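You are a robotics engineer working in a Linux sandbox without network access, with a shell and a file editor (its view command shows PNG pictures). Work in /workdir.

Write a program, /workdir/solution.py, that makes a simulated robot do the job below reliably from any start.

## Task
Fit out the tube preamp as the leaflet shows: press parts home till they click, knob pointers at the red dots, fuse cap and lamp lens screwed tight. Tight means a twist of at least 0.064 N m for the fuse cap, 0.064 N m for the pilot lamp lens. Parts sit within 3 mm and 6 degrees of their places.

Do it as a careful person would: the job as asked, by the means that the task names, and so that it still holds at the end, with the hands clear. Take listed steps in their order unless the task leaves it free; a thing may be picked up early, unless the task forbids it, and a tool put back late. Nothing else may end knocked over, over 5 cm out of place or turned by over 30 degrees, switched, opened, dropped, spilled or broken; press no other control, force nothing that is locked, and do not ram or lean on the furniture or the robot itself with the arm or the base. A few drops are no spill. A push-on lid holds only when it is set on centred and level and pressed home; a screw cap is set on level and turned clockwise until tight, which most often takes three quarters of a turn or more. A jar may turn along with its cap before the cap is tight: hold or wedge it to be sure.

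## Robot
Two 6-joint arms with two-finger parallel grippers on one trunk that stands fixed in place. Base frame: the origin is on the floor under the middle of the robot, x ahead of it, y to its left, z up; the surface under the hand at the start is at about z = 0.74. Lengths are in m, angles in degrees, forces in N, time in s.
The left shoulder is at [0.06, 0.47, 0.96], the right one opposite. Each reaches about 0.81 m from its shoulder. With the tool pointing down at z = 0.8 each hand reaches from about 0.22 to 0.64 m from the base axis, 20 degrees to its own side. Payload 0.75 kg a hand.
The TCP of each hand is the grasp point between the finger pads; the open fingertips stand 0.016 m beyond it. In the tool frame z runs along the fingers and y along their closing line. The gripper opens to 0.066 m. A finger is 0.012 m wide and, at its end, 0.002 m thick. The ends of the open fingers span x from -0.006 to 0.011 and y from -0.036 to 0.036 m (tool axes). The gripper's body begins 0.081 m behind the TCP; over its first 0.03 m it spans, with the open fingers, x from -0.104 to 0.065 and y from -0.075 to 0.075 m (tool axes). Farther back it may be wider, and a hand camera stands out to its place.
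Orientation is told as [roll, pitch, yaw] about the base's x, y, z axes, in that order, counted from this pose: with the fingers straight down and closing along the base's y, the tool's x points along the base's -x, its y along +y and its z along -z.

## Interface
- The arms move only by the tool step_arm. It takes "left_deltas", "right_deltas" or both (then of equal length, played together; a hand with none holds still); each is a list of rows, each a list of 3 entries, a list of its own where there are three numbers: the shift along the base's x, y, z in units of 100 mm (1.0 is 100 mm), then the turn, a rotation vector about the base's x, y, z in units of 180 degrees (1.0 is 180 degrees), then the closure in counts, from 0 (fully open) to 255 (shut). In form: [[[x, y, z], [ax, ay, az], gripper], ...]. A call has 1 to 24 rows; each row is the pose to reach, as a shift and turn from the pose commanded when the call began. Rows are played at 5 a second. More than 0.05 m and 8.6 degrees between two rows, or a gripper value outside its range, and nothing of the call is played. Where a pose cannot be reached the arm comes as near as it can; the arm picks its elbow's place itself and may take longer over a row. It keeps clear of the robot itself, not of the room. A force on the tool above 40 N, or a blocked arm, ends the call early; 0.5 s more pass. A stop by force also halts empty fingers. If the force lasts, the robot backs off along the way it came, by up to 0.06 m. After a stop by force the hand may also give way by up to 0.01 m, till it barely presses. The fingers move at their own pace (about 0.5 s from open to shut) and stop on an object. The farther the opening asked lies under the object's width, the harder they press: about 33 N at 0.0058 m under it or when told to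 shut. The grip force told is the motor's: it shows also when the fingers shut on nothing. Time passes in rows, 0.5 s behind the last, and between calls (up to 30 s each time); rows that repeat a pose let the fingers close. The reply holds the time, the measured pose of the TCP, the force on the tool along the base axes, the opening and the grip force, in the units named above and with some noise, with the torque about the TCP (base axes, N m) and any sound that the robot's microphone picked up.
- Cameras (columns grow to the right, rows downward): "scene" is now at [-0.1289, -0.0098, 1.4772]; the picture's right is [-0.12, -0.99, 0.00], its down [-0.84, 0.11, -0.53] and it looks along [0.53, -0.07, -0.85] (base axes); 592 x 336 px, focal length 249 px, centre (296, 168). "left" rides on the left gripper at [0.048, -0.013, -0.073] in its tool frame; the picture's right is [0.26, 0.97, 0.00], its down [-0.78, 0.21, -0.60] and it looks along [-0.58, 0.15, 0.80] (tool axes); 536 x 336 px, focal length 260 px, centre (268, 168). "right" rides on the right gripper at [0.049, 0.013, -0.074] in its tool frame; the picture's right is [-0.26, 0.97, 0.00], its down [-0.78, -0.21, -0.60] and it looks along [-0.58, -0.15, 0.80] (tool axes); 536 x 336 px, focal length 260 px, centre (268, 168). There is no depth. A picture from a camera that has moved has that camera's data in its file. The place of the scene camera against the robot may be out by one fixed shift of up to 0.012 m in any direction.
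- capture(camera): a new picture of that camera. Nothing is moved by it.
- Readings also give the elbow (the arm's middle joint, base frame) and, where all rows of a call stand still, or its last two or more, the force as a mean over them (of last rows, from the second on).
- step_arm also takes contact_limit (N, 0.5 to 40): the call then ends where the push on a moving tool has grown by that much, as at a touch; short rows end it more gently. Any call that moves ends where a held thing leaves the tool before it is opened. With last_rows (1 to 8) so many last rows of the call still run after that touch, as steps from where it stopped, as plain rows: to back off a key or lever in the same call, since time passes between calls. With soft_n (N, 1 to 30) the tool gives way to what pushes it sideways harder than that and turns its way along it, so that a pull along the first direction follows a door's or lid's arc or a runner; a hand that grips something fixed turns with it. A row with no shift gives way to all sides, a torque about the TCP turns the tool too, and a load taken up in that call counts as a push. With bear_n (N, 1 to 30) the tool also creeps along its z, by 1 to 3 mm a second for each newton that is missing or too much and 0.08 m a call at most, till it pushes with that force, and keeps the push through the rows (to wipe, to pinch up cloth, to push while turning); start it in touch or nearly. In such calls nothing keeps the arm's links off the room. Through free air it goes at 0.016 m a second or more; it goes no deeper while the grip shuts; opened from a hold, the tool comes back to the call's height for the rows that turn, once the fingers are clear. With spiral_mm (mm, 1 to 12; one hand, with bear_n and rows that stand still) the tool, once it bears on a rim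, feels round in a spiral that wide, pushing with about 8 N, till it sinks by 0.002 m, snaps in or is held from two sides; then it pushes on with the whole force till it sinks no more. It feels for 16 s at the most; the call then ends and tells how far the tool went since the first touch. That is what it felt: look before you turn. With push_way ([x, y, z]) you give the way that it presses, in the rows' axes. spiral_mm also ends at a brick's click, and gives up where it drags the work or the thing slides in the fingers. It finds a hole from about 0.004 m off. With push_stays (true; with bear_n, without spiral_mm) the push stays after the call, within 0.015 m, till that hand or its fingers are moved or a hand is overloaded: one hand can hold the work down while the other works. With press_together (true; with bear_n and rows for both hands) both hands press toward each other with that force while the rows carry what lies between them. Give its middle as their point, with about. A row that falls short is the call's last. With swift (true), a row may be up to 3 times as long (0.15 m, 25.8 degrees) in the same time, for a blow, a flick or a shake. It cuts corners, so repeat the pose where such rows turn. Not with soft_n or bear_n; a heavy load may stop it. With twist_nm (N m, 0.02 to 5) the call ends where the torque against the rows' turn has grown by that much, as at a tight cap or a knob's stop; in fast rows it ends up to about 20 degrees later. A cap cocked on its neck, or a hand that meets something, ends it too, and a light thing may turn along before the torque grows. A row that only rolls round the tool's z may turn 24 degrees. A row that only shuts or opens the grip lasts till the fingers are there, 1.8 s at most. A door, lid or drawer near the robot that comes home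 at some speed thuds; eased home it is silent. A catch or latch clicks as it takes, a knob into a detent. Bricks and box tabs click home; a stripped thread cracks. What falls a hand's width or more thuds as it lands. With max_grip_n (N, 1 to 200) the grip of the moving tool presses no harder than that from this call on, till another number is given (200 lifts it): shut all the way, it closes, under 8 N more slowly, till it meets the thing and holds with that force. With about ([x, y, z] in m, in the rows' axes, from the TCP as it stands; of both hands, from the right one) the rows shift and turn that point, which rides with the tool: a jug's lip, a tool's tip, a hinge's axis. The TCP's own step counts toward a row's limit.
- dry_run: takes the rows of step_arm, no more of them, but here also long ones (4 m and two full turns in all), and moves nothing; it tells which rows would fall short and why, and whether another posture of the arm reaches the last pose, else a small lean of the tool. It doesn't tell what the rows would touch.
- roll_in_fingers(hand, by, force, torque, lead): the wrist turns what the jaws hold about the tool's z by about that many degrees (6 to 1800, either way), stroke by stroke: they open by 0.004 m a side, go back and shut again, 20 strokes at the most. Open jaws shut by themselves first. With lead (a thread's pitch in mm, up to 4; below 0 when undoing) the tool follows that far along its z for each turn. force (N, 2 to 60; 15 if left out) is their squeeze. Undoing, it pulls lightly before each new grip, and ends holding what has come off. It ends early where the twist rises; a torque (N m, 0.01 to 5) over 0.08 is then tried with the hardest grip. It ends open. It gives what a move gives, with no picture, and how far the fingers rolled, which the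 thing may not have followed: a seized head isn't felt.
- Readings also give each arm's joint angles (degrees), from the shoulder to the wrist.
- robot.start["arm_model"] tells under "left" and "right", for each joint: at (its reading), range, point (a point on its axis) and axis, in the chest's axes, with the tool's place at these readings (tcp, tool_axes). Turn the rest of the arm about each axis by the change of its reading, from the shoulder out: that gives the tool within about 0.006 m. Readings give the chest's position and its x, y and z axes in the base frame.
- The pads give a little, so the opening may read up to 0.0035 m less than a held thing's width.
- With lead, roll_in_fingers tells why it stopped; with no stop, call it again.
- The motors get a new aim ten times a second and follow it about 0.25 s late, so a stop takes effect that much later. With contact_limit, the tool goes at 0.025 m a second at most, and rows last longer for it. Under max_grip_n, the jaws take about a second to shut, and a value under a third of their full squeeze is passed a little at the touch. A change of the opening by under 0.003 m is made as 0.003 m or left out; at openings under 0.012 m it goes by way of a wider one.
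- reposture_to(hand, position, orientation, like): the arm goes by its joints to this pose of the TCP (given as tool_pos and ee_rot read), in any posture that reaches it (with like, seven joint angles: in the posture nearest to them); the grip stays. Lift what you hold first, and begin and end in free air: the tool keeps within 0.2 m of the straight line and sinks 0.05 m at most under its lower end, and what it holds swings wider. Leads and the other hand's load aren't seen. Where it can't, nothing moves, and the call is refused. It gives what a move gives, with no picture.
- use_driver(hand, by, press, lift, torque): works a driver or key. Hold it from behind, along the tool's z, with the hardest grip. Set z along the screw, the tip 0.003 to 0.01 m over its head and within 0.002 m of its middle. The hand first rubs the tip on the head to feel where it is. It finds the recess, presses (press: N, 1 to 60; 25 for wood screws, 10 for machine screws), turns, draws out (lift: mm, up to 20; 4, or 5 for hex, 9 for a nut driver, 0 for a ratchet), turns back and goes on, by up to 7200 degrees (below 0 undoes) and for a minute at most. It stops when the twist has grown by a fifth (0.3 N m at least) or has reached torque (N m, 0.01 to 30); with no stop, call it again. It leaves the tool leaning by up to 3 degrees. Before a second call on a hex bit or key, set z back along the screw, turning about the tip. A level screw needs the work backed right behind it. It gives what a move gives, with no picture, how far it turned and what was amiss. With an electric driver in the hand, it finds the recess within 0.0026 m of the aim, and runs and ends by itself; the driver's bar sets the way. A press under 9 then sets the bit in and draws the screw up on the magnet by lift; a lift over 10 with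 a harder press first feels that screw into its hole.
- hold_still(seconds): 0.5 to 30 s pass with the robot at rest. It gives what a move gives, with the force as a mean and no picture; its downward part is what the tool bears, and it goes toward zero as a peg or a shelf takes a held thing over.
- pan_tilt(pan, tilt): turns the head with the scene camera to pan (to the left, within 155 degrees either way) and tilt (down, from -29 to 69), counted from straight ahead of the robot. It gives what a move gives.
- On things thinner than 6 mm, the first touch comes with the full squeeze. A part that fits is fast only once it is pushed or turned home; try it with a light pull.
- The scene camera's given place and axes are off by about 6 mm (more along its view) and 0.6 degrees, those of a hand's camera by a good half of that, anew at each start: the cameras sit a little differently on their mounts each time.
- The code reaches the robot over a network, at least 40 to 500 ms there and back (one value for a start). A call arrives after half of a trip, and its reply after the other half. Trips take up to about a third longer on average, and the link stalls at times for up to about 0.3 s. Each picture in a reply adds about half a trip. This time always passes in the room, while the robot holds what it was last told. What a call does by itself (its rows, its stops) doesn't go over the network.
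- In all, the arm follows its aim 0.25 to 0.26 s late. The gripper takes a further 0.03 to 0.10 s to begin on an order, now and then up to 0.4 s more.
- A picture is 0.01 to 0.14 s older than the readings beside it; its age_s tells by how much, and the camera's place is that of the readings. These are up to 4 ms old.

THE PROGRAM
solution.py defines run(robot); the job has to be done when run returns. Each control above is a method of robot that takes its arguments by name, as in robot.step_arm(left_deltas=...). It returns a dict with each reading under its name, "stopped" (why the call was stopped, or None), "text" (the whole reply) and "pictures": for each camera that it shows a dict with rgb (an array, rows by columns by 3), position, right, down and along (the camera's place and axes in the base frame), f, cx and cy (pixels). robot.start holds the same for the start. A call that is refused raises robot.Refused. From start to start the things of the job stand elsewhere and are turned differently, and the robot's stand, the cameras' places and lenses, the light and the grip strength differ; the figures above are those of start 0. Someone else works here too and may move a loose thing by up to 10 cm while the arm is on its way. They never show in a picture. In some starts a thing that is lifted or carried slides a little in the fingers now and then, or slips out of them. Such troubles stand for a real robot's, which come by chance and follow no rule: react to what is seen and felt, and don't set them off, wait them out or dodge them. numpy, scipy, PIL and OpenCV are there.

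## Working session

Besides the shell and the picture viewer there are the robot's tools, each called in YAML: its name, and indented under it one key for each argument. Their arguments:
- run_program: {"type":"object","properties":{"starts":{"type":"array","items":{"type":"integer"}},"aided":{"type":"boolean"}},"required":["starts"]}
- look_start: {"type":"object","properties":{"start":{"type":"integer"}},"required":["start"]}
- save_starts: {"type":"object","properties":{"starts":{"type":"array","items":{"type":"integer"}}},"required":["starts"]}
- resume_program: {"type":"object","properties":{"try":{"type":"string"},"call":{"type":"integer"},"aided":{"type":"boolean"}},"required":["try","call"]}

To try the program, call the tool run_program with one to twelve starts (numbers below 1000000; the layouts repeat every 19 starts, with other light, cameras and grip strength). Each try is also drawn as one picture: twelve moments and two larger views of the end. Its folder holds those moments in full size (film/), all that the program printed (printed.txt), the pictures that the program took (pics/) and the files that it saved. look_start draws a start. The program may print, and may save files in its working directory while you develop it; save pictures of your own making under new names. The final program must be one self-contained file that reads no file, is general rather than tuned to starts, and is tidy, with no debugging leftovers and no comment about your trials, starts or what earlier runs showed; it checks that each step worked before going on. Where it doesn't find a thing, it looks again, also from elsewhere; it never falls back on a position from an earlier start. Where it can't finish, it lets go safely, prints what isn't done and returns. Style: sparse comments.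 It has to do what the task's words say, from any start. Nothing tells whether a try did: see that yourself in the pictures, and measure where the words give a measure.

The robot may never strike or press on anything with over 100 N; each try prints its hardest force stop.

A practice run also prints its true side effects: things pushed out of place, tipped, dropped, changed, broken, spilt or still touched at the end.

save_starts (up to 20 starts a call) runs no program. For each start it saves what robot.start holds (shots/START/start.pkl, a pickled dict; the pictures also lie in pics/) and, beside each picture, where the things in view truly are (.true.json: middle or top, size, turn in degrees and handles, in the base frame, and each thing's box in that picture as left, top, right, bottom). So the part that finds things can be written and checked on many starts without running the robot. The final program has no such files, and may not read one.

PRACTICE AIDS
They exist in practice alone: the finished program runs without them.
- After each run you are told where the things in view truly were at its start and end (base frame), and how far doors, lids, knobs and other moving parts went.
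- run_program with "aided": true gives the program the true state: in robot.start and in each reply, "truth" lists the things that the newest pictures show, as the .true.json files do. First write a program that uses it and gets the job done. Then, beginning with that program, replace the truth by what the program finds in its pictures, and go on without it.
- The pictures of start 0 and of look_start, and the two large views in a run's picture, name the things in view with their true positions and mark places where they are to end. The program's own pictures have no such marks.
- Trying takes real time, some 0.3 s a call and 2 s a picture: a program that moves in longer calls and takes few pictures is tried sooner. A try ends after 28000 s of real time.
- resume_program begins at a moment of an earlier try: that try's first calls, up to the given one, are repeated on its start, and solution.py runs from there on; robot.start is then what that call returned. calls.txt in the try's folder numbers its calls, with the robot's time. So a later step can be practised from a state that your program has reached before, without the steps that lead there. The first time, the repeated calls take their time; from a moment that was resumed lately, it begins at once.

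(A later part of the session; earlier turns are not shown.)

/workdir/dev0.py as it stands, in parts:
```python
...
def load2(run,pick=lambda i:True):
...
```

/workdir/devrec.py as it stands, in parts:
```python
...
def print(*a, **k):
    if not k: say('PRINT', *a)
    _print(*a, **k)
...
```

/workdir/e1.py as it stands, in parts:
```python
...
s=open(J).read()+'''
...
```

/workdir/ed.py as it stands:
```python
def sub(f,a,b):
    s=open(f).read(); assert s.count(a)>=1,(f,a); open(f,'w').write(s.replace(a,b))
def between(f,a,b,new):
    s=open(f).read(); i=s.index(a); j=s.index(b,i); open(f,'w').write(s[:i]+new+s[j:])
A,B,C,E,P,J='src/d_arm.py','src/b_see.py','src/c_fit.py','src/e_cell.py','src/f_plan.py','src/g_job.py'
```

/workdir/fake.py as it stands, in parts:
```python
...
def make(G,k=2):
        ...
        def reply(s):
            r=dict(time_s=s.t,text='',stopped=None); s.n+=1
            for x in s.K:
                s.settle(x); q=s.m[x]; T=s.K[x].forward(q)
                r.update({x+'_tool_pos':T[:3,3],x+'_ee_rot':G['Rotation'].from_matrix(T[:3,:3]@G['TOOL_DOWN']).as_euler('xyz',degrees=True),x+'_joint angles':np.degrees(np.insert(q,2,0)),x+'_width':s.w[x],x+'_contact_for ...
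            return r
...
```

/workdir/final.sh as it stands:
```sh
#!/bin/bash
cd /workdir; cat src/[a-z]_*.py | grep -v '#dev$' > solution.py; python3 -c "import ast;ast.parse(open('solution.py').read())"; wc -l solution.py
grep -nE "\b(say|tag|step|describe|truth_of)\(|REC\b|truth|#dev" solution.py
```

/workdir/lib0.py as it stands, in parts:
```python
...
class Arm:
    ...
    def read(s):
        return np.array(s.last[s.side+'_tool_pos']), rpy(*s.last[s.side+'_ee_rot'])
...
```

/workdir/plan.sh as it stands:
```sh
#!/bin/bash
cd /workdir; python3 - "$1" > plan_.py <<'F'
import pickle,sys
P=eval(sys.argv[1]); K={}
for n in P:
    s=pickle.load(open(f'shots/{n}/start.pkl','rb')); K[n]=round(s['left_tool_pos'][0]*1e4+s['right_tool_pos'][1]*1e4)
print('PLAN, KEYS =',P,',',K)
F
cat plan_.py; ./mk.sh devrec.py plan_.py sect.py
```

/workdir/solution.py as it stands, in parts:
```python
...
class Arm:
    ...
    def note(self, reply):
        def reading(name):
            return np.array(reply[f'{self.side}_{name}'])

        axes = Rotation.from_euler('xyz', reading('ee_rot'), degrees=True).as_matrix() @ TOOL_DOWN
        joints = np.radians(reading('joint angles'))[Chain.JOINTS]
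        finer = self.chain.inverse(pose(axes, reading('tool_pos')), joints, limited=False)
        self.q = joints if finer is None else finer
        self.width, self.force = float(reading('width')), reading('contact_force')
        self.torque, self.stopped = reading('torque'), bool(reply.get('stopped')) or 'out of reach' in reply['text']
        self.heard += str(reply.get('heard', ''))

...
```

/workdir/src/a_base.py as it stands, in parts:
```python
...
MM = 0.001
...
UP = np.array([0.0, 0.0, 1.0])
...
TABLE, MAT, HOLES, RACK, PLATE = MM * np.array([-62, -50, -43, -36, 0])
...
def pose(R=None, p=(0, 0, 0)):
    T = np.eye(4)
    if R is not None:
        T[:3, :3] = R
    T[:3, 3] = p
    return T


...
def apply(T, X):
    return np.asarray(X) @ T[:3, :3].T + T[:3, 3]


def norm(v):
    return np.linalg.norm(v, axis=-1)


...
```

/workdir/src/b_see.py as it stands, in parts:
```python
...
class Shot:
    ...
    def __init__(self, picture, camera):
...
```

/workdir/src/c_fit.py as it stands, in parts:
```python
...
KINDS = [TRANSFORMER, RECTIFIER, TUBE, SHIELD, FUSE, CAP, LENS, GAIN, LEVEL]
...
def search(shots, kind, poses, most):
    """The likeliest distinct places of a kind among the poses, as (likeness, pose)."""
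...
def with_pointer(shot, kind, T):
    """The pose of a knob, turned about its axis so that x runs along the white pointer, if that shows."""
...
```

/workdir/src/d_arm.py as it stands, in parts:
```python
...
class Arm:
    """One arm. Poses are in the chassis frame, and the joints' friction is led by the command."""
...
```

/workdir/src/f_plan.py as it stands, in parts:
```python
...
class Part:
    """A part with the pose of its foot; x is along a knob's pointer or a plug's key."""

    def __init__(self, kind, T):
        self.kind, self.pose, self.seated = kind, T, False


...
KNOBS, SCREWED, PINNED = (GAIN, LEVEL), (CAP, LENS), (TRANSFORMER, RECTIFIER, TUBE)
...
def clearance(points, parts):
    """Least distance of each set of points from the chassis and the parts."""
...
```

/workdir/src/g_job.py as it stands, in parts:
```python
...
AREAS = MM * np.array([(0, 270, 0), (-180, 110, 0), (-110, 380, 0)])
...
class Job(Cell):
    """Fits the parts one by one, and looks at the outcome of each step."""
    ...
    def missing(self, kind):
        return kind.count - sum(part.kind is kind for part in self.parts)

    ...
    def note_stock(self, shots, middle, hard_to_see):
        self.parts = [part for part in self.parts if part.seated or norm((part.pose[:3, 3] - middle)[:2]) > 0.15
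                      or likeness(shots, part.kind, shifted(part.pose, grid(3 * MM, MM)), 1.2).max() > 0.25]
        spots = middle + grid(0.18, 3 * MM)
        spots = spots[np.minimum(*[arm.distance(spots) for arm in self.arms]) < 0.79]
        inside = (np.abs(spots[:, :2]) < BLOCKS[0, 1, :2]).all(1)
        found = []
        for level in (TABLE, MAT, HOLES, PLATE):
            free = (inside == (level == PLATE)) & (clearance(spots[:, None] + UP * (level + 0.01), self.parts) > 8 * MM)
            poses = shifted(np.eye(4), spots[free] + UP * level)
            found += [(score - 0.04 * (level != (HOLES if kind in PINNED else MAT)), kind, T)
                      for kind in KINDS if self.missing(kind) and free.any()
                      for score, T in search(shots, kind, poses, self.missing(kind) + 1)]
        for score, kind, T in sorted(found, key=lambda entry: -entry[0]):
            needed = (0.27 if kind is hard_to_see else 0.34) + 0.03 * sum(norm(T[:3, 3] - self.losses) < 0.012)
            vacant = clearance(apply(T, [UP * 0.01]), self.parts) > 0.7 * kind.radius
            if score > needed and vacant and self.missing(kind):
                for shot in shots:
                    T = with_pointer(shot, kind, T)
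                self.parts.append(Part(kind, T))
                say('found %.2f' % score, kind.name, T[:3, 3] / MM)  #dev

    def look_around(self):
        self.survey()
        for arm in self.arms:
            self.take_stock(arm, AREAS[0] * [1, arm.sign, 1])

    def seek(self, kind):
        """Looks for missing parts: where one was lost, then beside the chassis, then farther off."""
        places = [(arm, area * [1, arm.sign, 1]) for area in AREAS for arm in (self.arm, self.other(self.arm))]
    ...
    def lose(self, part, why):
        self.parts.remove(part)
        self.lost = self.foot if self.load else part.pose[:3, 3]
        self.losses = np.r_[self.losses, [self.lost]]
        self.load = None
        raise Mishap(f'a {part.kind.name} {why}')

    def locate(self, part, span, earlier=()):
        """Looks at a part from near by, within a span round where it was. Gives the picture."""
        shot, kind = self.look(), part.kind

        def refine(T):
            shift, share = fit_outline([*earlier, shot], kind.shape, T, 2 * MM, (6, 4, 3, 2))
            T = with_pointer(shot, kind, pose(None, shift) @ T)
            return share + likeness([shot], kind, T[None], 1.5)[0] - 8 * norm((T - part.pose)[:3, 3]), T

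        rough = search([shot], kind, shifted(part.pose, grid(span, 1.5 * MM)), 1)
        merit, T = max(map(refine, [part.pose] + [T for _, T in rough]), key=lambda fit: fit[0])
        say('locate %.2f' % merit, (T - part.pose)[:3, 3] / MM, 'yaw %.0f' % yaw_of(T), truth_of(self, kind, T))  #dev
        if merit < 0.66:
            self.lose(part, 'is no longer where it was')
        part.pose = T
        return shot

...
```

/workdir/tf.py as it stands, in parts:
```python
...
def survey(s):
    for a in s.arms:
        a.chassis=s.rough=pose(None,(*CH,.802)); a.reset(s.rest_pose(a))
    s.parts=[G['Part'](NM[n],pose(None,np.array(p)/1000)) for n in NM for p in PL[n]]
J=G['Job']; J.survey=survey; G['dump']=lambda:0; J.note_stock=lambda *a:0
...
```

View /workdir/v/a.png

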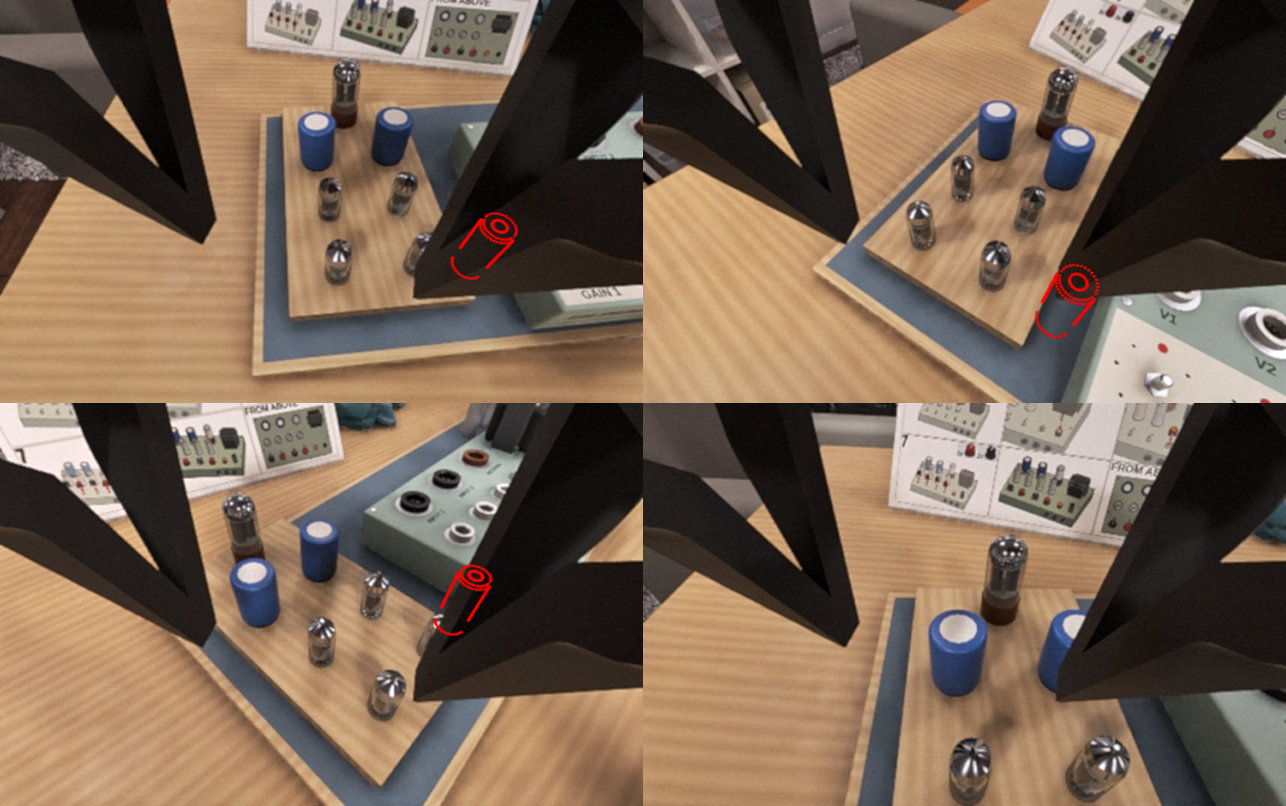

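```bash
cd /workdir && python3 - <<'F'
from ed import *
sub(P,'''    def __init__(self, kind, T):
        self.kind, self.pose, self.seated = kind, T, False
''','''    def __init__(self, kind, T, likeness):
        self.kind, self.pose, self.likeness, self.seated = kind, T, likeness, False
''')
between(J,"            found += [(score","    def look_around",'''            found += [(score - 0.04 * (level != (HOLES if kind in PINNED else MAT)), kind, T)
                      for kind in KINDS if wanted[kind] and free.any()
                      for score, T in search(shots, kind, poses, wanted[kind] + 1)]
        for score, kind, T in sorted(found, key=lambda entry: -entry[0]):
            needed = (0.27 if kind is hard_to_see else 0.34) + 0.03 * sum(norm(T[:3, 3] - self.losses) < 0.012)
            if score < needed or clearance(apply(T, [UP * 0.01]), self.parts) < 0.7 * kind.radius:
                continue
            if not self.missing(kind):
                weakest = min((part for part in self.parts if part.kind is kind), key=lambda part: part.likeness)
                if score < weakest.likeness + 0.05:
                    continue
                self.parts.remove(weakest)
                say('replaced', weakest.pose[:3, 3] / MM)  #dev
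            for shot in shots:
                T = with_pointer(shot, kind, T)
            self.parts.append(Part(kind, T, score))
            say('found %.2f' % score, kind.name, T[:3, 3] / MM)  #dev

''')
sub(J,"        found = []\n        for level","        wanted = {kind: kind.count - sum(part.kind is kind and part.likeness > 0.5 for part in self.parts) for kind in KINDS}\n        found = []\n        for level")
sub(J,"        wanted = {kind: kind.count - sum(part.kind is kind and part.likeness > 0.5 for part in self.parts) for kind in KINDS}\n        found = []\n",
"        sure = [part.kind for part in self.parts if part.likeness > 0.5]\n        wanted, found = {kind: kind.count - sure.count(kind) for kind in KINDS}, []\n")
sub(J,"""            self.lose(part, 'is no longer where it was')
        part.pose = T
""","""            self.lose(part, 'is no longer where it was')
        part.pose, part.likeness = T, 1.0
""")
sub('tf.py',"np.array(p)/1000))","np.array(p)/1000),1)"); sub('t22.py',"np.array(p)/1000))","np.array(p)/1000),1)")
F
cat > t36.py <<'F'
# both first stocks on recorded pictures
from dev0 import *
import dev0,fake,sys
log=[]; dev0.say=lambda *a:log.append(a); dev0.tag=lambda t:0
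r=fake.make(globals(),2)
for run in sys.argv[1:]:
    S=load2(run,lambda i:i['tag']=='stock'); log.clear()
    j=Job.__new__(Job); j.arms=j.left,j.right=[Arm(r,s,S[0].chassis) for s in('left','right')]
    j.parts=[]; j.losses=np.zeros((0,3)); j.load=None
    j.note_stock(S[:4],AREAS[0]+[.03,.02,0],None)
    R=[s for s in S if s.side=='right'][:4]
    j.note_stock(R,AREAS[0]*[1,-1,1]+[.03,-.02,0],None)
    print(run,len(j.parts),[a[1] for a in log if a[0]=='replaced'],' '.join('%s%.0f'%(p.kind.name.split()[-1][:2],100*p.likeness)+('!' if (p.pose[1,3]>0)!=(p.kind in PINNED) or abs(p.pose[1,3])<.2 else '') for p in j.parts),flush=True)
F
(python3 t36.py $(ls runs | grep 021_ | head -6) > /tmp/a.txt &  python3 t36.py $(ls runs | grep 021_ | tail -6) > /tmp/b.txt; wait); cat /tmp/a.txt /tmp/b.txt
```

```text
021_start22 18 [] tr76 tr70 tu56 tu55 re54 tu54 tu50 sh67 kn65 sh65 kn64 sh64 kn63 ca63 le62 fu56 sh56 kn47
021_start27 18 [] tr68 tr66 re47 tu46 tu44 tu39 tu38 kn67 kn66 ca64 sh63 sh63 kn61 sh60 le57 sh55 fu55 kn49
021_start32 18 [] tr77 tr73 tu58 tu56 tu54 re54 tu53 kn66 sh65 kn65 ca65 sh64 le63 sh63 kn62 sh59 fu56 kn44
021_start33 18 [] tr74 tr69 tu54 tu53 re52 tu50 tu46 sh66 kn64 ca63 kn63 sh63 sh62 kn61 le58 sh57 fu55 kn44
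021_start34 18 [] tr74 tr69 tu56 tu55 tu50 tu50 re48 kn66 sh65 sh64 kn62 ca62 le62 kn61 sh61 sh57 fu56 kn46
021_start35 18 [array([-29., 182., -50.])] tr74 tr64 tu58 tu55 tu55 tu47 re47 kn63 kn62 sh62 ca59 sh57 kn55 le55 sh53 sh52 fu51 kn41
021_start36 18 [] tr74 tr68 tu52 tu52 re50 tu48 tu41 kn63 ca63 kn61 sh60 sh59 kn56 sh56 le56 sh54 fu51 kn45
021_start37 18 [array([-33., 182., -50.])] tr74 tr65 re54 tu53 tu50 tu49 tu47 sh65 kn64 ca64 sh64 kn63 sh62 kn61 sh58 le58 fu56 kn45
021_start38 18 [] tr74 tr68 tu52 re50 tu50 tu48 tu48 kn65 ca61 sh61 kn61 sh61 kn60 sh58 fu55 sh54 le53 kn48
021_start39 18 [] tr72 tr70 tu56 re53 tu53 tu48 tu48 kn66 sh65 sh65 ca65 kn64 kn62 sh59 le58 sh54 fu52 kn52
021_start40 18 [array([-119.,  125.,  -62.])] tr75 tr69 tu54 tu51 re51 tu47 tu47 sh64 kn63 kn63 le62 sh62 sh61 ca60 kn58 sh57 fu55 kn40
021_start42 18 [array([-36., 183., -50.])] tr76 tr64 tu55 re55 tu55 tu49 tu45 kn66 sh65 sh64 kn62 ca62 le62 sh61 kn59 sh55 fu53 kn47
```

```bash
cd /workdir && ./plan.sh "{2:[0]}" && python3 tf.py "(.52,.03)"; grep -c DONE /tmp/tf/log.txt; grep -E "PRINT|Trace|Error" /tmp/tf/log.txt | head; ./final.sh; awk 'length>120{print FNR": "$0}' solution.py; mkdir -p src_022 && cp src/*.py src_022/; python3 - <<'F'
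import ast,builtins
src=open('/workdir/solution.py').read(); t=ast.parse(src)
G={}; exec(src,G)
names={n.id for n in ast.walk(t) if isinstance(n,ast.Name) and isinstance(n.ctx,ast.Load)}
stored={n.id for n in ast.walk(t) if isinstance(n,ast.Name) and isinstance(n.ctx,ast.Store)}|{a.arg for n in ast.walk(t) if isinstance(n,ast.arguments) for a in n.args+([n.vararg] if n.vararg else [])+([n.kwarg] if n.kwarg else [])}|{n.name for n in ast.walk(t) if isinstance(n,(ast.FunctionDef,ast.ClassDef,ast.ExceptHandler))}
print('undefined',names-stored-set(G)-set(dir(builtins)))
attrs={n.attr for n in ast.walk(t) if isinstance(n,ast.Attribute) and isinstance(n.ctx,ast.Load)}
print('unused',[k for k in stored|set(G) if k and k not in names and k not in attrs and not k.startswith('__')])
print('attr set, never read',{n.attr for n in ast.walk(t) if isinstance(n,ast.Attribute) and isinstance(n.ctx,ast.Store)}-attrs)
F
```

```text
PLAN, KEYS = {2: [0]} , {2: 4059}
1711 solution.py
end at 683 s
682.9999999999993 282
gap 0.10106754184214502
18
1629 solution.py
undefined set()
unused ['_', 'run']
attr set, never read {'force'}
```

```bash
cd /workdir && python3 - <<'F'
from ed import *
sub(A,"""        self.width, self.force = float(reading('width')), reading('contact_force')
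        self.torque, self.stopped = reading('torque'), bool(reply.get('stopped')) or 'out of reach' in reply['text']
""","""        self.force = reading('contact_force')  #dev
        self.width, self.torque = float(reading('width')), reading('torque')
        self.stopped = bool(reply.get('stopped')) or 'out of reach' in reply['text']
""")
F
./final.sh; cp src/*.py src_022/; cp solution.py src_022/final.txt; head -c 600 runs/021_start27/calls.txt; grep -c "reach" runs/021_start27/calls.txt
```

```text
1629 solution.py
1 1.5 s reposture_to
2 3.5 s reposture_to
3 8.3 s step_arm
4 8.4 s capture
5 12.4 s step_arm
6 12.5 s capture
7 15.3 s step_arm
8 15.5 s capture
9 18.9 s step_arm
10 19.0 s capture
11 24.8 s step_arm
12 25.8 s step_arm
13 25.9 s capture
14 31.6 s step_arm
15 33.6 s step_arm
16 33.7 s capture
17 36.7 s step_arm
18 40.9 s step_arm
19 41.0 s capture
20 44.6 s step_arm
21 44.7 s capture
22 47.1 s step_arm
23 47.2 s capture
24 53.0 s step_arm
25 54.2 s step_arm
26 54.3 s capture
27 58.5 s step_arm
28 58.6 s capture
29 61.4 s step_arm
30 61.5 s capture
31 64.7 s step_arm
32 66.6 s step_arm
33 66.7 s0
```

run_program:
  starts: [41,43,44,45,47,48,49,50,53,56,57,58]

```text
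start 41: the program ran to its end; ended at 1302 s after 649 calls; force stops 0; side effects: none; picture: runs/022_start41/film.png
truly, at the start (base frame, m): preamp chassis middle [0.539, 0.056, 0.808], turned -88.0 degrees; ceramic fuse middle [0.501, -0.281, 0.768], turned -88.0 degrees; small vacuum tube middle [0.489, 0.354, 0.788], turned -88.0 degrees; tube shield middle [0.697, -0.153, 0.783], turned -88.0 degrees; small vacuum tube middle [0.491, 0.289, 0.788], turned -88.0 degrees; tube shield middle [0.699, -0.213, 0.783], turned -88.0 degrees; small vacuum tube middle [0.549, 0.357, 0.788], turned -88.0 degrees; tube shield middle [0.635, -0.156, 0.783], turned -88.0 degrees; small vacuum tube middle [0.551, 0.292, 0.788], turned -88.0 degrees; tube shield middle [0.637, -0.216, 0.783], turned -88.0 degrees; input transformer middle [0.618, 0.364, 0.788], turned -88.0 degrees; input transformer middle [0.621, 0.289, 0.788], turned -88.0 degrees; large rectifier tube middle [0.683, 0.329, 0.8], turned -88.0 degrees; gain knob middle [0.562, -0.158, 0.761], turned -88.0 degrees; level knob middle [0.564, -0.218, 0.761], turned -88.0 degrees; gain knob middle [0.497, -0.161, 0.761], turned -88.0 degrees
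truly, at the end (base frame, m): preamp chassis middle [0.54, 0.057, 0.808], turned -88.0 degrees; tube shield middle [0.537, 0.185, 0.834], turned -89.0 degrees; tube shield middle [0.539, 0.135, 0.834], turned -90.0 degrees; tube shield middle [0.541, 0.085, 0.834], turned -85.0 degrees; tube shield middle [0.543, 0.035, 0.834], turned -86.0 degrees; input transformer middle [0.6, 0.109, 0.833], turned -88.0 degrees; input transformer middle [0.598, 0.174, 0.833], turned -88.0 degrees; large rectifier tube middle [0.603, 0.037, 0.844], turned -87.0 degrees; gain knob middle [0.477, 0.075, 0.814], turned -87.0 degrees; level knob middle [0.479, 0.025, 0.814], turned -86.0 degrees; gain knob middle [0.473, 0.182, 0.814], turned -88.0 degrees; level knob middle [0.475, 0.132, 0.814], turned -88.0 degrees; fuse cap middle [0.486, -0.076, 0.826], turned -66.0 degrees; pilot lamp lens middle [0.485, -0.028, 0.815], turned -60.0 degrees; tube preamp work board middle [0.585, 0.058, 0.753], turned -88.0 degrees
All parts are fitted.

start 43: the program ran to its end; ended at 1202 s after 652 calls; force stops 0; side effects: none; picture: runs/022_start43/film.png
truly, at the start (base frame, m): preamp chassis middle [0.529, 0.05, 0.808], turned -90.0 degrees; small vacuum tube middle [0.489, 0.35, 0.788], turned -90.0 degrees; tube shield middle [0.679, -0.165, 0.783], turned -90.0 degrees; small vacuum tube middle [0.489, 0.285, 0.788], turned -90.0 degrees; tube shield middle [0.679, -0.225, 0.783], turned -90.0 degrees; small vacuum tube middle [0.549, 0.35, 0.788], turned -90.0 degrees; tube shield middle [0.617, -0.165, 0.783], turned -90.0 degrees; small vacuum tube middle [0.549, 0.285, 0.788], turned -90.0 degrees; tube shield middle [0.617, -0.225, 0.783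], turned -90.0 degrees; input transformer middle [0.619, 0.355, 0.788], turned -90.0 degrees; input transformer middle [0.619, 0.28, 0.788], turned -90.0 degrees; large rectifier tube middle [0.682, 0.318, 0.8], turned -90.0 degrees; gain knob middle [0.544, -0.165, 0.761], turned -90.0 degrees; level knob middle [0.544, -0.225, 0.761], turned -90.0 degrees; gain knob middle [0.479, -0.165, 0.761], turned -90.0 degrees; level knob middle [0.479, -0.225, 0.761], turned -90.0 degrees
truly, at the end (base frame, m): preamp chassis middle [0.529, 0.05, 0.808], turned -90.0 degrees; tube shield middle [0.531, 0.178, 0.834], turned -85.0 degrees; tube shield middle [0.531, 0.128, 0.834], turned -92.0 degrees; tube shield middle [0.531, 0.078, 0.834], turned -87.0 degrees; tube shield middle [0.531, 0.028, 0.834], turned -87.0 degrees; input transformer middle [0.591, 0.1, 0.833], turned -91.0 degrees; input transformer middle [0.591, 0.165, 0.833], turned -90.0 degrees; large rectifier tube middle [0.591, 0.028, 0.844], turned -88.0 degrees; gain knob middle [0.467, 0.07, 0.814], turned -88.0 degrees; level knob middle [0.467, 0.02, 0.814], turned -89.0 degrees; gain knob middle [0.467, 0.178, 0.814], turned -89.0 degrees; level knob middle [0.467, 0.128, 0.814], turned -89.0 degrees; fuse cap middle [0.471, -0.081, 0.826], turned -66.0 degrees; pilot lamp lens middle [0.471, -0.033, 0.815], turned -63.0 degrees; tube preamp work board middle [0.574, 0.05, 0.753], turned -90.0 degrees
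All parts are fitted.

start 44: the program ran to its end; ended at 1188 s after 648 calls; force stops 0; side effects: none; picture: runs/022_start44/film.png
truly, at the start (base frame, m): preamp chassis middle [0.529, 0.05, 0.808], turned -90.0 degrees; small vacuum tube middle [0.489, 0.35, 0.788], turned -90.0 degrees; tube shield middle [0.679, -0.165, 0.783], turned -90.0 degrees; small vacuum tube middle [0.489, 0.285, 0.788], turned -90.0 degrees; tube shield middle [0.679, -0.225, 0.783], turned -90.0 degrees; small vacuum tube middle [0.549, 0.35, 0.788], turned -90.0 degrees; tube shield middle [0.617, -0.165, 0.783], turned -90.0 degrees; small vacuum tube middle [0.549, 0.285, 0.788], turned -90.0 degrees; tube shield middle [0.617, -0.225, 0.783], turned -90.0 degrees; input transformer middle [0.619, 0.355, 0.788], turned -90.0 degrees; input transformer middle [0.619, 0.28, 0.788], turned -90.0 degrees; large rectifier tube middle [0.682, 0.318, 0.8], turned -90.0 degrees; gain knob middle [0.544, -0.165, 0.761], turned -90.0 degrees; level knob middle [0.544, -0.225, 0.761], turned -90.0 degrees; gain knob middle [0.479, -0.165, 0.761], turned -90.0 degrees; level knob middle [0.479, -0.225, 0.761], turned -90.0 degrees
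truly, at the end (base frame, m): preamp chassis middle [0.529, 0.05, 0.808], turned -90.0 degrees; tube shield middle [0.531, 0.178, 0.834], turned -90.0 degrees; tube shield middle [0.531, 0.128, 0.834], turned -90.0 degrees; tube shield middle [0.531, 0.078, 0.834], turned -89.0 degrees; tube shield middle [0.531, 0.028, 0.834], turned -86.0 degrees; input transformer middle [0.591, 0.1, 0.833], turned -90.0 degrees; input transformer middle [0.591, 0.165, 0.833], turned -90.0 degrees; large rectifier tube middle [0.591, 0.028, 0.844], turned -91.0 degrees; gain knob middle [0.467, 0.071, 0.814], turned -91.0 degrees; level knob middle [0.467, 0.021, 0.814], turned -90.0 degrees; gain knob middle [0.467, 0.179, 0.814], turned -89.0 degrees; level knob middle [0.467, 0.129, 0.814], turned -90.0 degrees; fuse cap middle [0.471, -0.08, 0.826], turned -87.0 degrees; pilot lamp lens middle [0.471, -0.032, 0.815], turned -63.0 degrees; tube preamp work board middle [0.574, 0.05, 0.753], turned -90.0 degrees
All parts are fitted.

start 45: the program ran to its end; ended at 1429 s after 634 calls; force stops 0; side effects: none; picture: runs/022_start45/film.png
truly, at the start (base frame, m): preamp chassis middle [0.529, 0.05, 0.808], turned -90.0 degrees; small vacuum tube middle [0.489, 0.35, 0.788], turned -90.0 degrees; tube shield middle [0.679, -0.165, 0.783], turned -90.0 degrees; small vacuum tube middle [0.489, 0.285, 0.788], turned -90.0 degrees; tube shield middle [0.679, -0.225, 0.783], turned -90.0 degrees; small vacuum tube middle [0.549, 0.35, 0.788], turned -90.0 degrees; tube shield middle [0.617, -0.165, 0.783], turned -90.0 degrees; small vacuum tube middle [0.549, 0.285, 0.788], turned -90.0 degrees; tube shield middle [0.617, -0.225, 0.783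], turned -90.0 degrees; input transformer middle [0.619, 0.355, 0.788], turned -90.0 degrees; input transformer middle [0.619, 0.28, 0.788], turned -90.0 degrees; large rectifier tube middle [0.682, 0.318, 0.8], turned -90.0 degrees; gain knob middle [0.544, -0.165, 0.761], turned -90.0 degrees; level knob middle [0.544, -0.225, 0.761], turned -90.0 degrees; gain knob middle [0.479, -0.165, 0.761], turned -90.0 degrees; level knob middle [0.479, -0.225, 0.761], turned -90.0 degrees
truly, at the end (base frame, m): preamp chassis middle [0.528, 0.05, 0.808], turned -90.0 degrees; tube shield middle [0.531, 0.178, 0.834], turned -91.0 degrees; tube shield middle [0.531, 0.128, 0.834], turned -108.0 degrees; tube shield middle [0.53, 0.078, 0.834], turned -89.0 degrees; tube shield middle [0.53, 0.028, 0.834], turned -90.0 degrees; input transformer middle [0.591, 0.1, 0.833], turned -89.0 degrees; input transformer middle [0.591, 0.165, 0.833], turned -91.0 degrees; large rectifier tube middle [0.59, 0.028, 0.844], turned -92.0 degrees; gain knob middle [0.466, 0.07, 0.814], turned -90.0 degrees; level knob middle [0.466, 0.02, 0.814], turned -91.0 degrees; gain knob middle [0.467, 0.178, 0.814], turned -89.0 degrees; level knob middle [0.467, 0.128, 0.814], turned -88.0 degrees; fuse cap middle [0.47, -0.081, 0.826], turned -65.0 degrees; pilot lamp lens middle [0.47, -0.033, 0.815], turned -62.0 degrees; tube preamp work board middle [0.574, 0.05, 0.753], turned -90.0 degrees
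All parts are fitted.

start 47: the program ran to its end; ended at 1669 s after 911 calls; force stops 0; side effects: none; picture: runs/022_start47/film.png
truly, at the start (base frame, m): preamp chassis middle [0.528, 0.061, 0.808], turned -92.0 degrees; small vacuum tube middle [0.499, 0.363, 0.788], turned -92.0 degrees; tube shield middle [0.67, -0.159, 0.783], turned -92.0 degrees; small vacuum tube middle [0.496, 0.298, 0.788], turned -92.0 degrees; tube shield middle [0.667, -0.219, 0.783], turned -92.0 degrees; small vacuum tube middle [0.559, 0.36, 0.788], turned -92.0 degrees; tube shield middle [0.608, -0.157, 0.783], turned -92.0 degrees; small vacuum tube middle [0.556, 0.295, 0.788], turned -92.0 degrees; tube shield middle [0.605, -0.217, 0.783], turned -92.0 degrees; input transformer middle [0.629, 0.363, 0.788], turned -92.0 degrees; input transformer middle [0.626, 0.288, 0.788], turned -92.0 degrees; large rectifier tube middle [0.691, 0.323, 0.8], turned -92.0 degrees; gain knob middle [0.535, -0.154, 0.761], turned -92.0 degrees; level knob middle [0.532, -0.214, 0.761], turned -92.0 degrees; gain knob middle [0.47, -0.152, 0.761], turned -92.0 degrees; level knob middle [0.468, -0.212, 0.761], turned -92.0 degrees
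truly, at the end (base frame, m): preamp chassis middle [0.528, 0.062, 0.808], turned -92.0 degrees; tube shield middle [0.535, 0.19, 0.834], turned -95.0 degrees; tube shield middle [0.533, 0.14, 0.834], turned -89.0 degrees; tube shield middle [0.531, 0.09, 0.834], turned -88.0 degrees; tube shield middle [0.529, 0.04, 0.834], turned -101.0 degrees; input transformer middle [0.592, 0.11, 0.833], turned -80.0 degrees; input transformer middle [0.594, 0.175, 0.833], turned -92.0 degrees; large rectifier tube middle [0.589, 0.038, 0.844], turned -92.0 degrees; gain knob middle [0.467, 0.085, 0.814], turned -92.0 degrees; level knob middle [0.465, 0.035, 0.814], turned -92.0 degrees; gain knob middle [0.471, 0.192, 0.814], turned -91.0 degrees; level knob middle [0.469, 0.142, 0.814], turned -92.0 degrees; fuse cap middle [0.465, -0.067, 0.826], turned -65.0 degrees; pilot lamp lens middle [0.467, -0.019, 0.815], turned -59.0 degrees; tube preamp work board middle [0.573, 0.06, 0.753], turned -92.0 degrees
INPUT 2: a input transformer has left the fingers
GAIN 1: a gain knob was not between the fingers
GAIN 2: a gain knob was not between the fingers
GAIN 2: a gain knob is no longer where it was
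All parts are fitted.

start 48: the program ran to its end; ended at 1267 s after 665 calls; force stops 0; side effects: none; picture: runs/022_start48/film.png
truly, at the start (base frame, m): preamp chassis middle [0.533, 0.064, 0.808], turned -92.0 degrees; small vacuum tube middle [0.503, 0.365, 0.788], turned -92.0 degrees; tube shield middle [0.676, -0.156, 0.783], turned -92.0 degrees; small vacuum tube middle [0.501, 0.3, 0.788], turned -92.0 degrees; tube shield middle [0.675, -0.216, 0.783], turned -92.0 degrees; small vacuum tube middle [0.563, 0.363, 0.788], turned -92.0 degrees; tube shield middle [0.615, -0.154, 0.783], turned -92.0 degrees; small vacuum tube middle [0.561, 0.298, 0.788], turned -92.0 degrees; tube shield middle [0.613, -0.214, 0.783], turned -92.0 degrees; input transformer middle [0.633, 0.366, 0.788], turned -92.0 degrees; input transformer middle [0.631, 0.291, 0.788], turned -92.0 degrees; large rectifier tube middle [0.695, 0.327, 0.8], turned -92.0 degrees; gain knob middle [0.542, -0.151, 0.761], turned -92.0 degrees; level knob middle [0.54, -0.211, 0.761], turned -92.0 degrees; gain knob middle [0.477, -0.149, 0.761], turned -92.0 degrees; level knob middle [0.475, -0.209, 0.761], turned -92.0 degrees
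truly, at the end (base frame, m): preamp chassis middle [0.533, 0.064, 0.808], turned -92.0 degrees; tube shield middle [0.539, 0.192, 0.834], turned -96.0 degrees; tube shield middle [0.538, 0.142, 0.834], turned -92.0 degrees; tube shield middle [0.536, 0.092, 0.834], turned -85.0 degrees; tube shield middle [0.534, 0.042, 0.834], turned -92.0 degrees; input transformer middle [0.597, 0.112, 0.833], turned -92.0 degrees; input transformer middle [0.599, 0.177, 0.833], turned -92.0 degrees; large rectifier tube middle [0.594, 0.04, 0.844], turned -91.0 degrees; gain knob middle [0.472, 0.086, 0.814], turned -91.0 degrees; level knob middle [0.47, 0.036, 0.814], turned -91.0 degrees; gain knob middle [0.475, 0.194, 0.814], turned -92.0 degrees; level knob middle [0.474, 0.144, 0.814], turned -92.0 degrees; fuse cap middle [0.47, -0.065, 0.826], turned -65.0 degrees; pilot lamp lens middle [0.472, -0.017, 0.815], turned -62.0 degrees; tube preamp work board middle [0.578, 0.063, 0.753], turned -92.0 degrees
LEVEL 1: a level knob is no longer where it was
All parts are fitted.

start 49: the program ran to its end; ended at 1440 s after 638 calls; force stops 0; side effects: none; picture: runs/022_start49/film.png
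truly, at the start (base frame, m): preamp chassis middle [0.529, 0.05, 0.808], turned -90.0 degrees; small vacuum tube middle [0.489, 0.35, 0.788], turned -90.0 degrees; tube shield middle [0.679, -0.165, 0.783], turned -90.0 degrees; small vacuum tube middle [0.489, 0.285, 0.788], turned -90.0 degrees; tube shield middle [0.679, -0.225, 0.783], turned -90.0 degrees; small vacuum tube middle [0.549, 0.35, 0.788], turned -90.0 degrees; tube shield middle [0.617, -0.165, 0.783], turned -90.0 degrees; small vacuum tube middle [0.549, 0.285, 0.788], turned -90.0 degrees; tube shield middle [0.617, -0.225, 0.783], turned -90.0 degrees; input transformer middle [0.619, 0.355, 0.788], turned -90.0 degrees; input transformer middle [0.619, 0.28, 0.788], turned -90.0 degrees; large rectifier tube middle [0.682, 0.318, 0.8], turned -90.0 degrees; gain knob middle [0.544, -0.165, 0.761], turned -90.0 degrees; level knob middle [0.544, -0.225, 0.761], turned -90.0 degrees; gain knob middle [0.479, -0.165, 0.761], turned -90.0 degrees; level knob middle [0.479, -0.225, 0.761], turned -90.0 degrees
truly, at the end (base frame, m): preamp chassis middle [0.529, 0.051, 0.808], turned -90.0 degrees; tube shield middle [0.532, 0.179, 0.834], turned -90.0 degrees; tube shield middle [0.531, 0.129, 0.834], turned -88.0 degrees; tube shield middle [0.531, 0.079, 0.834], turned -80.0 degrees; tube shield middle [0.531, 0.029, 0.834], turned -90.0 degrees; input transformer middle [0.591, 0.101, 0.833], turned -90.0 degrees; input transformer middle [0.592, 0.166, 0.833], turned -91.0 degrees; large rectifier tube middle [0.591, 0.029, 0.844], turned -90.0 degrees; gain knob middle [0.467, 0.071, 0.814], turned -90.0 degrees; level knob middle [0.467, 0.021, 0.814], turned -89.0 degrees; gain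 knob middle [0.468, 0.179, 0.814], turned -89.0 degrees; level knob middle [0.467, 0.129, 0.814], turned -90.0 degrees; fuse cap middle [0.471, -0.08, 0.826], turned -66.0 degrees; pilot lamp lens middle [0.471, -0.032, 0.815], turned -62.0 degrees; tube preamp work board middle [0.574, 0.051, 0.753], turned -90.0 degrees
GAIN 2: a gain knob is no longer where it was
All parts are fitted.

start 50: the program ran to its end; ended at 1503 s after 672 calls; force stops 0; side effects: none; picture: runs/022_start50/film.png
truly, at the start (base frame, m): preamp chassis middle [0.529, 0.06, 0.808], turned -92.0 degrees; small vacuum tube middle [0.5, 0.361, 0.788], turned -92.0 degrees; tube shield middle [0.671, -0.16, 0.783], turned -92.0 degrees; small vacuum tube middle [0.497, 0.296, 0.788], turned -92.0 degrees; tube shield middle [0.669, -0.22, 0.783], turned -92.0 degrees; small vacuum tube middle [0.56, 0.359, 0.788], turned -92.0 degrees; tube shield middle [0.609, -0.158, 0.783], turned -92.0 degrees; small vacuum tube middle [0.557, 0.294, 0.788], turned -92.0 degrees; tube shield middle [0.607, -0.218, 0.783], turned -92.0 degrees; input transformer middle [0.63, 0.361, 0.788], turned -92.0 degrees; input transformer middle [0.627, 0.286, 0.788], turned -92.0 degrees; large rectifier tube middle [0.691, 0.322, 0.8], turned -92.0 degrees; gain knob middle [0.536, -0.156, 0.761], turned -92.0 degrees; level knob middle [0.534, -0.216, 0.761], turned -92.0 degrees; gain knob middle [0.471, -0.153, 0.761], turned -92.0 degrees; level knob middle [0.469, -0.213, 0.761], turned -92.0 degrees
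truly, at the end (base frame, m): preamp chassis middle [0.529, 0.06, 0.808], turned -92.0 degrees; tube shield middle [0.535, 0.188, 0.834], turned -92.0 degrees; tube shield middle [0.534, 0.138, 0.834], turned -82.0 degrees; tube shield middle [0.532, 0.088, 0.834], turned -92.0 degrees; tube shield middle [0.53, 0.038, 0.834], turned -93.0 degrees; input transformer middle [0.592, 0.108, 0.833], turned -94.0 degrees; input transformer middle [0.595, 0.173, 0.833], turned -92.0 degrees; large rectifier tube middle [0.59, 0.036, 0.844], turned -92.0 degrees; gain knob middle [0.467, 0.082, 0.814], turned -92.0 degrees; level knob middle [0.465, 0.032, 0.814], turned -93.0 degrees; gain knob middle [0.471, 0.19, 0.814], turned -92.0 degrees; level knob middle [0.47, 0.14, 0.814], turned -93.0 degrees; fuse cap middle [0.466, -0.069, 0.826], turned -64.0 degrees; pilot lamp lens middle [0.467, -0.021, 0.815], turned -62.0 degrees; tube preamp work board middle [0.574, 0.058, 0.753], turned -92.0 degrees
LEVEL 1: a level knob is no longer where it was
All parts are fitted.

start 53: the program ran to its end; ended at 1205 s after 645 calls; force stops 0; side effects: none; picture: runs/022_start53/film.png
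truly, at the start (base frame, m): preamp chassis middle [0.523, 0.064, 0.808], turned -91.0 degrees; ceramic fuse middle [0.468, -0.27, 0.768], turned -91.0 degrees; small vacuum tube middle [0.487, 0.365, 0.788], turned -91.0 degrees; tube shield middle [0.67, -0.153, 0.783], turned -91.0 degrees; small vacuum tube middle [0.486, 0.3, 0.788], turned -91.0 degrees; tube shield middle [0.669, -0.213, 0.783], turned -91.0 degrees; small vacuum tube middle [0.547, 0.364, 0.788], turned -91.0 degrees; tube shield middle [0.608, -0.152, 0.783], turned -91.0 degrees; small vacuum tube middle [0.546, 0.299, 0.788], turned -91.0 degrees; tube shield middle [0.607, -0.212, 0.783], turned -91.0 degrees; input transformer middle [0.617, 0.368, 0.788], turned -91.0 degrees; input transformer middle [0.616, 0.293, 0.788], turned -91.0 degrees; large rectifier tube middle [0.68, 0.33, 0.8], turned -91.0 degrees; gain knob middle [0.535, -0.151, 0.761], turned -91.0 degrees; level knob middle [0.534, -0.211, 0.761], turned -91.0 degrees; gain knob middle [0.47, -0.15, 0.761], turned -91.0 degrees
truly, at the end (base frame, m): preamp chassis middle [0.523, 0.065, 0.808], turned -91.0 degrees; tube shield middle [0.527, 0.193, 0.834], turned -90.0 degrees; tube shield middle [0.526, 0.143, 0.834], turned -90.0 degrees; tube shield middle [0.526, 0.093, 0.834], turned -85.0 degrees; tube shield middle [0.525, 0.043, 0.834], turned -89.0 degrees; input transformer middle [0.586, 0.114, 0.833], turned -93.0 degrees; input transformer middle [0.587, 0.179, 0.833], turned -92.0 degrees; large rectifier tube middle [0.585, 0.042, 0.844], turned -91.0 degrees; gain knob middle [0.462, 0.086, 0.814], turned -90.0 degrees; level knob middle [0.461, 0.036, 0.814], turned -90.0 degrees; gain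 knob middle [0.463, 0.193, 0.814], turned -90.0 degrees; level knob middle [0.462, 0.144, 0.814], turned -90.0 degrees; fuse cap middle [0.463, -0.066, 0.826], turned -64.0 degrees; pilot lamp lens middle [0.464, -0.018, 0.815], turned -62.0 degrees; tube preamp work board middle [0.568, 0.064, 0.753], turned -91.0 degrees
All parts are fitted.

start 56: the program ran to its end; ended at 1403 s after 692 calls; force stops 0; side effects: none; picture: runs/022_start56/film.png
truly, at the start (base frame, m): preamp chassis middle [0.539, 0.056, 0.808], turned -89.0 degrees; small vacuum tube middle [0.496, 0.355, 0.788], turned -89.0 degrees; tube shield middle [0.691, -0.158, 0.783], turned -89.0 degrees; small vacuum tube middle [0.497, 0.29, 0.788], turned -89.0 degrees; tube shield middle [0.692, -0.218, 0.783], turned -89.0 degrees; small vacuum tube middle [0.556, 0.356, 0.788], turned -89.0 degrees; tube shield middle [0.629, -0.159, 0.783], turned -89.0 degrees; small vacuum tube middle [0.557, 0.291, 0.788], turned -89.0 degrees; tube shield middle [0.63, -0.219, 0.783], turned -89.0 degrees; input transformer middle [0.626, 0.361, 0.788], turned -89.0 degrees; input transformer middle [0.627, 0.286, 0.788], turned -89.0 degrees; large rectifier tube middle [0.689, 0.325, 0.8], turned -89.0 degrees; gain knob middle [0.556, -0.159, 0.761], turned -89.0 degrees; level knob middle [0.557, -0.219, 0.761], turned -89.0 degrees; gain knob middle [0.491, -0.16, 0.761], turned -89.0 degrees; level knob middle [0.492, -0.22, 0.761], turned -89.0 degrees
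truly, at the end (base frame, m): preamp chassis middle [0.539, 0.056, 0.808], turned -89.0 degrees; tube shield middle [0.54, 0.184, 0.834], turned -92.0 degrees; tube shield middle [0.54, 0.134, 0.834], turned -88.0 degrees; tube shield middle [0.541, 0.084, 0.834], turned -90.0 degrees; tube shield middle [0.541, 0.034, 0.834], turned -90.0 degrees; input transformer middle [0.6, 0.107, 0.833], turned -85.0 degrees; input transformer middle [0.6, 0.172, 0.833], turned -89.0 degrees; large rectifier tube middle [0.601, 0.035, 0.844], turned -88.0 degrees; gain knob middle [0.477, 0.075, 0.814], turned -89.0 degrees; level knob middle [0.477, 0.025, 0.814], turned -89.0 degrees; gain knob middle [0.476, 0.183, 0.814], turned -89.0 degrees; level knob middle [0.476, 0.133, 0.814], turned -89.0 degrees; fuse cap middle [0.482, -0.076, 0.826], turned -66.0 degrees; pilot lamp lens middle [0.482, -0.028, 0.815], turned -63.0 degrees; tube preamp work board middle [0.584, 0.056, 0.753], turned -89.0 degrees
RECTIFIER: the rectifier does not go in
All parts are fitted.

start 57: the program ran to its end; ended at 1397 s after 621 calls; force stops 0; side effects: none; picture: runs/022_start57/film.png
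truly, at the start (base frame, m): preamp chassis middle [0.519, 0.06, 0.808], turned -91.0 degrees; ceramic fuse middle [0.464, -0.274, 0.768], turned -91.0 degrees; small vacuum tube middle [0.484, 0.361, 0.788], turned -91.0 degrees; tube shield middle [0.666, -0.157, 0.783], turned -91.0 degrees; small vacuum tube middle [0.483, 0.296, 0.788], turned -91.0 degrees; tube shield middle [0.665, -0.217, 0.783], turned -91.0 degrees; small vacuum tube middle [0.544, 0.36, 0.788], turned -91.0 degrees; tube shield middle [0.604, -0.156, 0.783], turned -91.0 degrees; small vacuum tube middle [0.543, 0.295, 0.788], turned -91.0 degrees; tube shield middle [0.603, -0.216, 0.783], turned -91.0 degrees; input transformer middle [0.614, 0.364, 0.788], turned -91.0 degrees; input transformer middle [0.613, 0.289, 0.788], turned -91.0 degrees; large rectifier tube middle [0.676, 0.326, 0.8], turned -91.0 degrees; gain knob middle [0.531, -0.155, 0.761], turned -91.0 degrees; level knob middle [0.53, -0.215, 0.761], turned -91.0 degrees; gain knob middle [0.466, -0.154, 0.761], turned -91.0 degrees
truly, at the end (base frame, m): preamp chassis middle [0.52, 0.062, 0.808], turned -91.0 degrees; tube shield middle [0.524, 0.19, 0.834], turned -94.0 degrees; tube shield middle [0.523, 0.14, 0.834], turned -90.0 degrees; tube shield middle [0.522, 0.09, 0.834], turned -90.0 degrees; tube shield middle [0.522, 0.04, 0.834], turned -89.0 degrees; input transformer middle [0.583, 0.111, 0.833], turned -91.0 degrees; input transformer middle [0.584, 0.176, 0.833], turned -91.0 degrees; large rectifier tube middle [0.582, 0.039, 0.844], turned -91.0 degrees; gain knob middle [0.458, 0.083, 0.814], turned -92.0 degrees; level knob middle [0.458, 0.033, 0.814], turned -91.0 degrees; gain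 knob middle [0.46, 0.191, 0.814], turned -91.0 degrees; level knob middle [0.459, 0.141, 0.814], turned -91.0 degrees; fuse cap middle [0.46, -0.068, 0.826], turned -64.0 degrees; pilot lamp lens middle [0.461, -0.02, 0.815], turned -61.0 degrees; tube preamp work board middle [0.565, 0.061, 0.753], turned -91.0 degrees
All parts are fitted.

start 58: the program ran to its end; ended at 1339 s after 638 calls; force stops 0; side effects: none; picture: runs/022_start58/film.png
truly, at the start (base frame, m): preamp chassis middle [0.525, 0.053, 0.808], turned -90.0 degrees; small vacuum tube middle [0.487, 0.354, 0.788], turned -90.0 degrees; tube shield middle [0.674, -0.162, 0.783], turned -90.0 degrees; small vacuum tube middle [0.486, 0.289, 0.788], turned -90.0 degrees; tube shield middle [0.674, -0.222, 0.783], turned -90.0 degrees; small vacuum tube middle [0.547, 0.353, 0.788], turned -90.0 degrees; tube shield middle [0.612, -0.162, 0.783], turned -90.0 degrees; small vacuum tube middle [0.546, 0.288, 0.788], turned -90.0 degrees; tube shield middle [0.612, -0.222, 0.783], turned -90.0 degrees; input transformer middle [0.617, 0.358, 0.788], turned -90.0 degrees; input transformer middle [0.616, 0.283, 0.788], turned -90.0 degrees; large rectifier tube middle [0.68, 0.32, 0.8], turned -90.0 degrees; gain knob middle [0.539, -0.162, 0.761], turned -90.0 degrees; level knob middle [0.539, -0.222, 0.761], turned -90.0 degrees; gain knob middle [0.474, -0.161, 0.761], turned -90.0 degrees; level knob middle [0.474, -0.221, 0.761], turned -90.0 degrees
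truly, at the end (base frame, m): preamp chassis middle [0.525, 0.054, 0.808], turned -90.0 degrees; tube shield middle [0.528, 0.182, 0.834], turned -92.0 degrees; tube shield middle [0.527, 0.132, 0.834], turned -89.0 degrees; tube shield middle [0.527, 0.082, 0.834], turned -89.0 degrees; tube shield middle [0.527, 0.032, 0.834], turned -90.0 degrees; input transformer middle [0.587, 0.103, 0.833], turned -90.0 degrees; input transformer middle [0.588, 0.168, 0.833], turned -91.0 degrees; large rectifier tube middle [0.587, 0.031, 0.844], turned -90.0 degrees; gain knob middle [0.463, 0.074, 0.814], turned -89.0 degrees; level knob middle [0.463, 0.024, 0.814], turned -92.0 degrees; gain knob middle [0.464, 0.182, 0.814], turned -89.0 degrees; level knob middle [0.463, 0.132, 0.814], turned -90.0 degrees; fuse cap middle [0.466, -0.077, 0.826], turned -66.0 degrees; pilot lamp lens middle [0.466, -0.029, 0.815], turned -48.0 degrees; tube preamp work board middle [0.57, 0.053, 0.753], turned -90.0 degrees
POWER: a lamp lens is no longer where it was
All parts are fitted.
```

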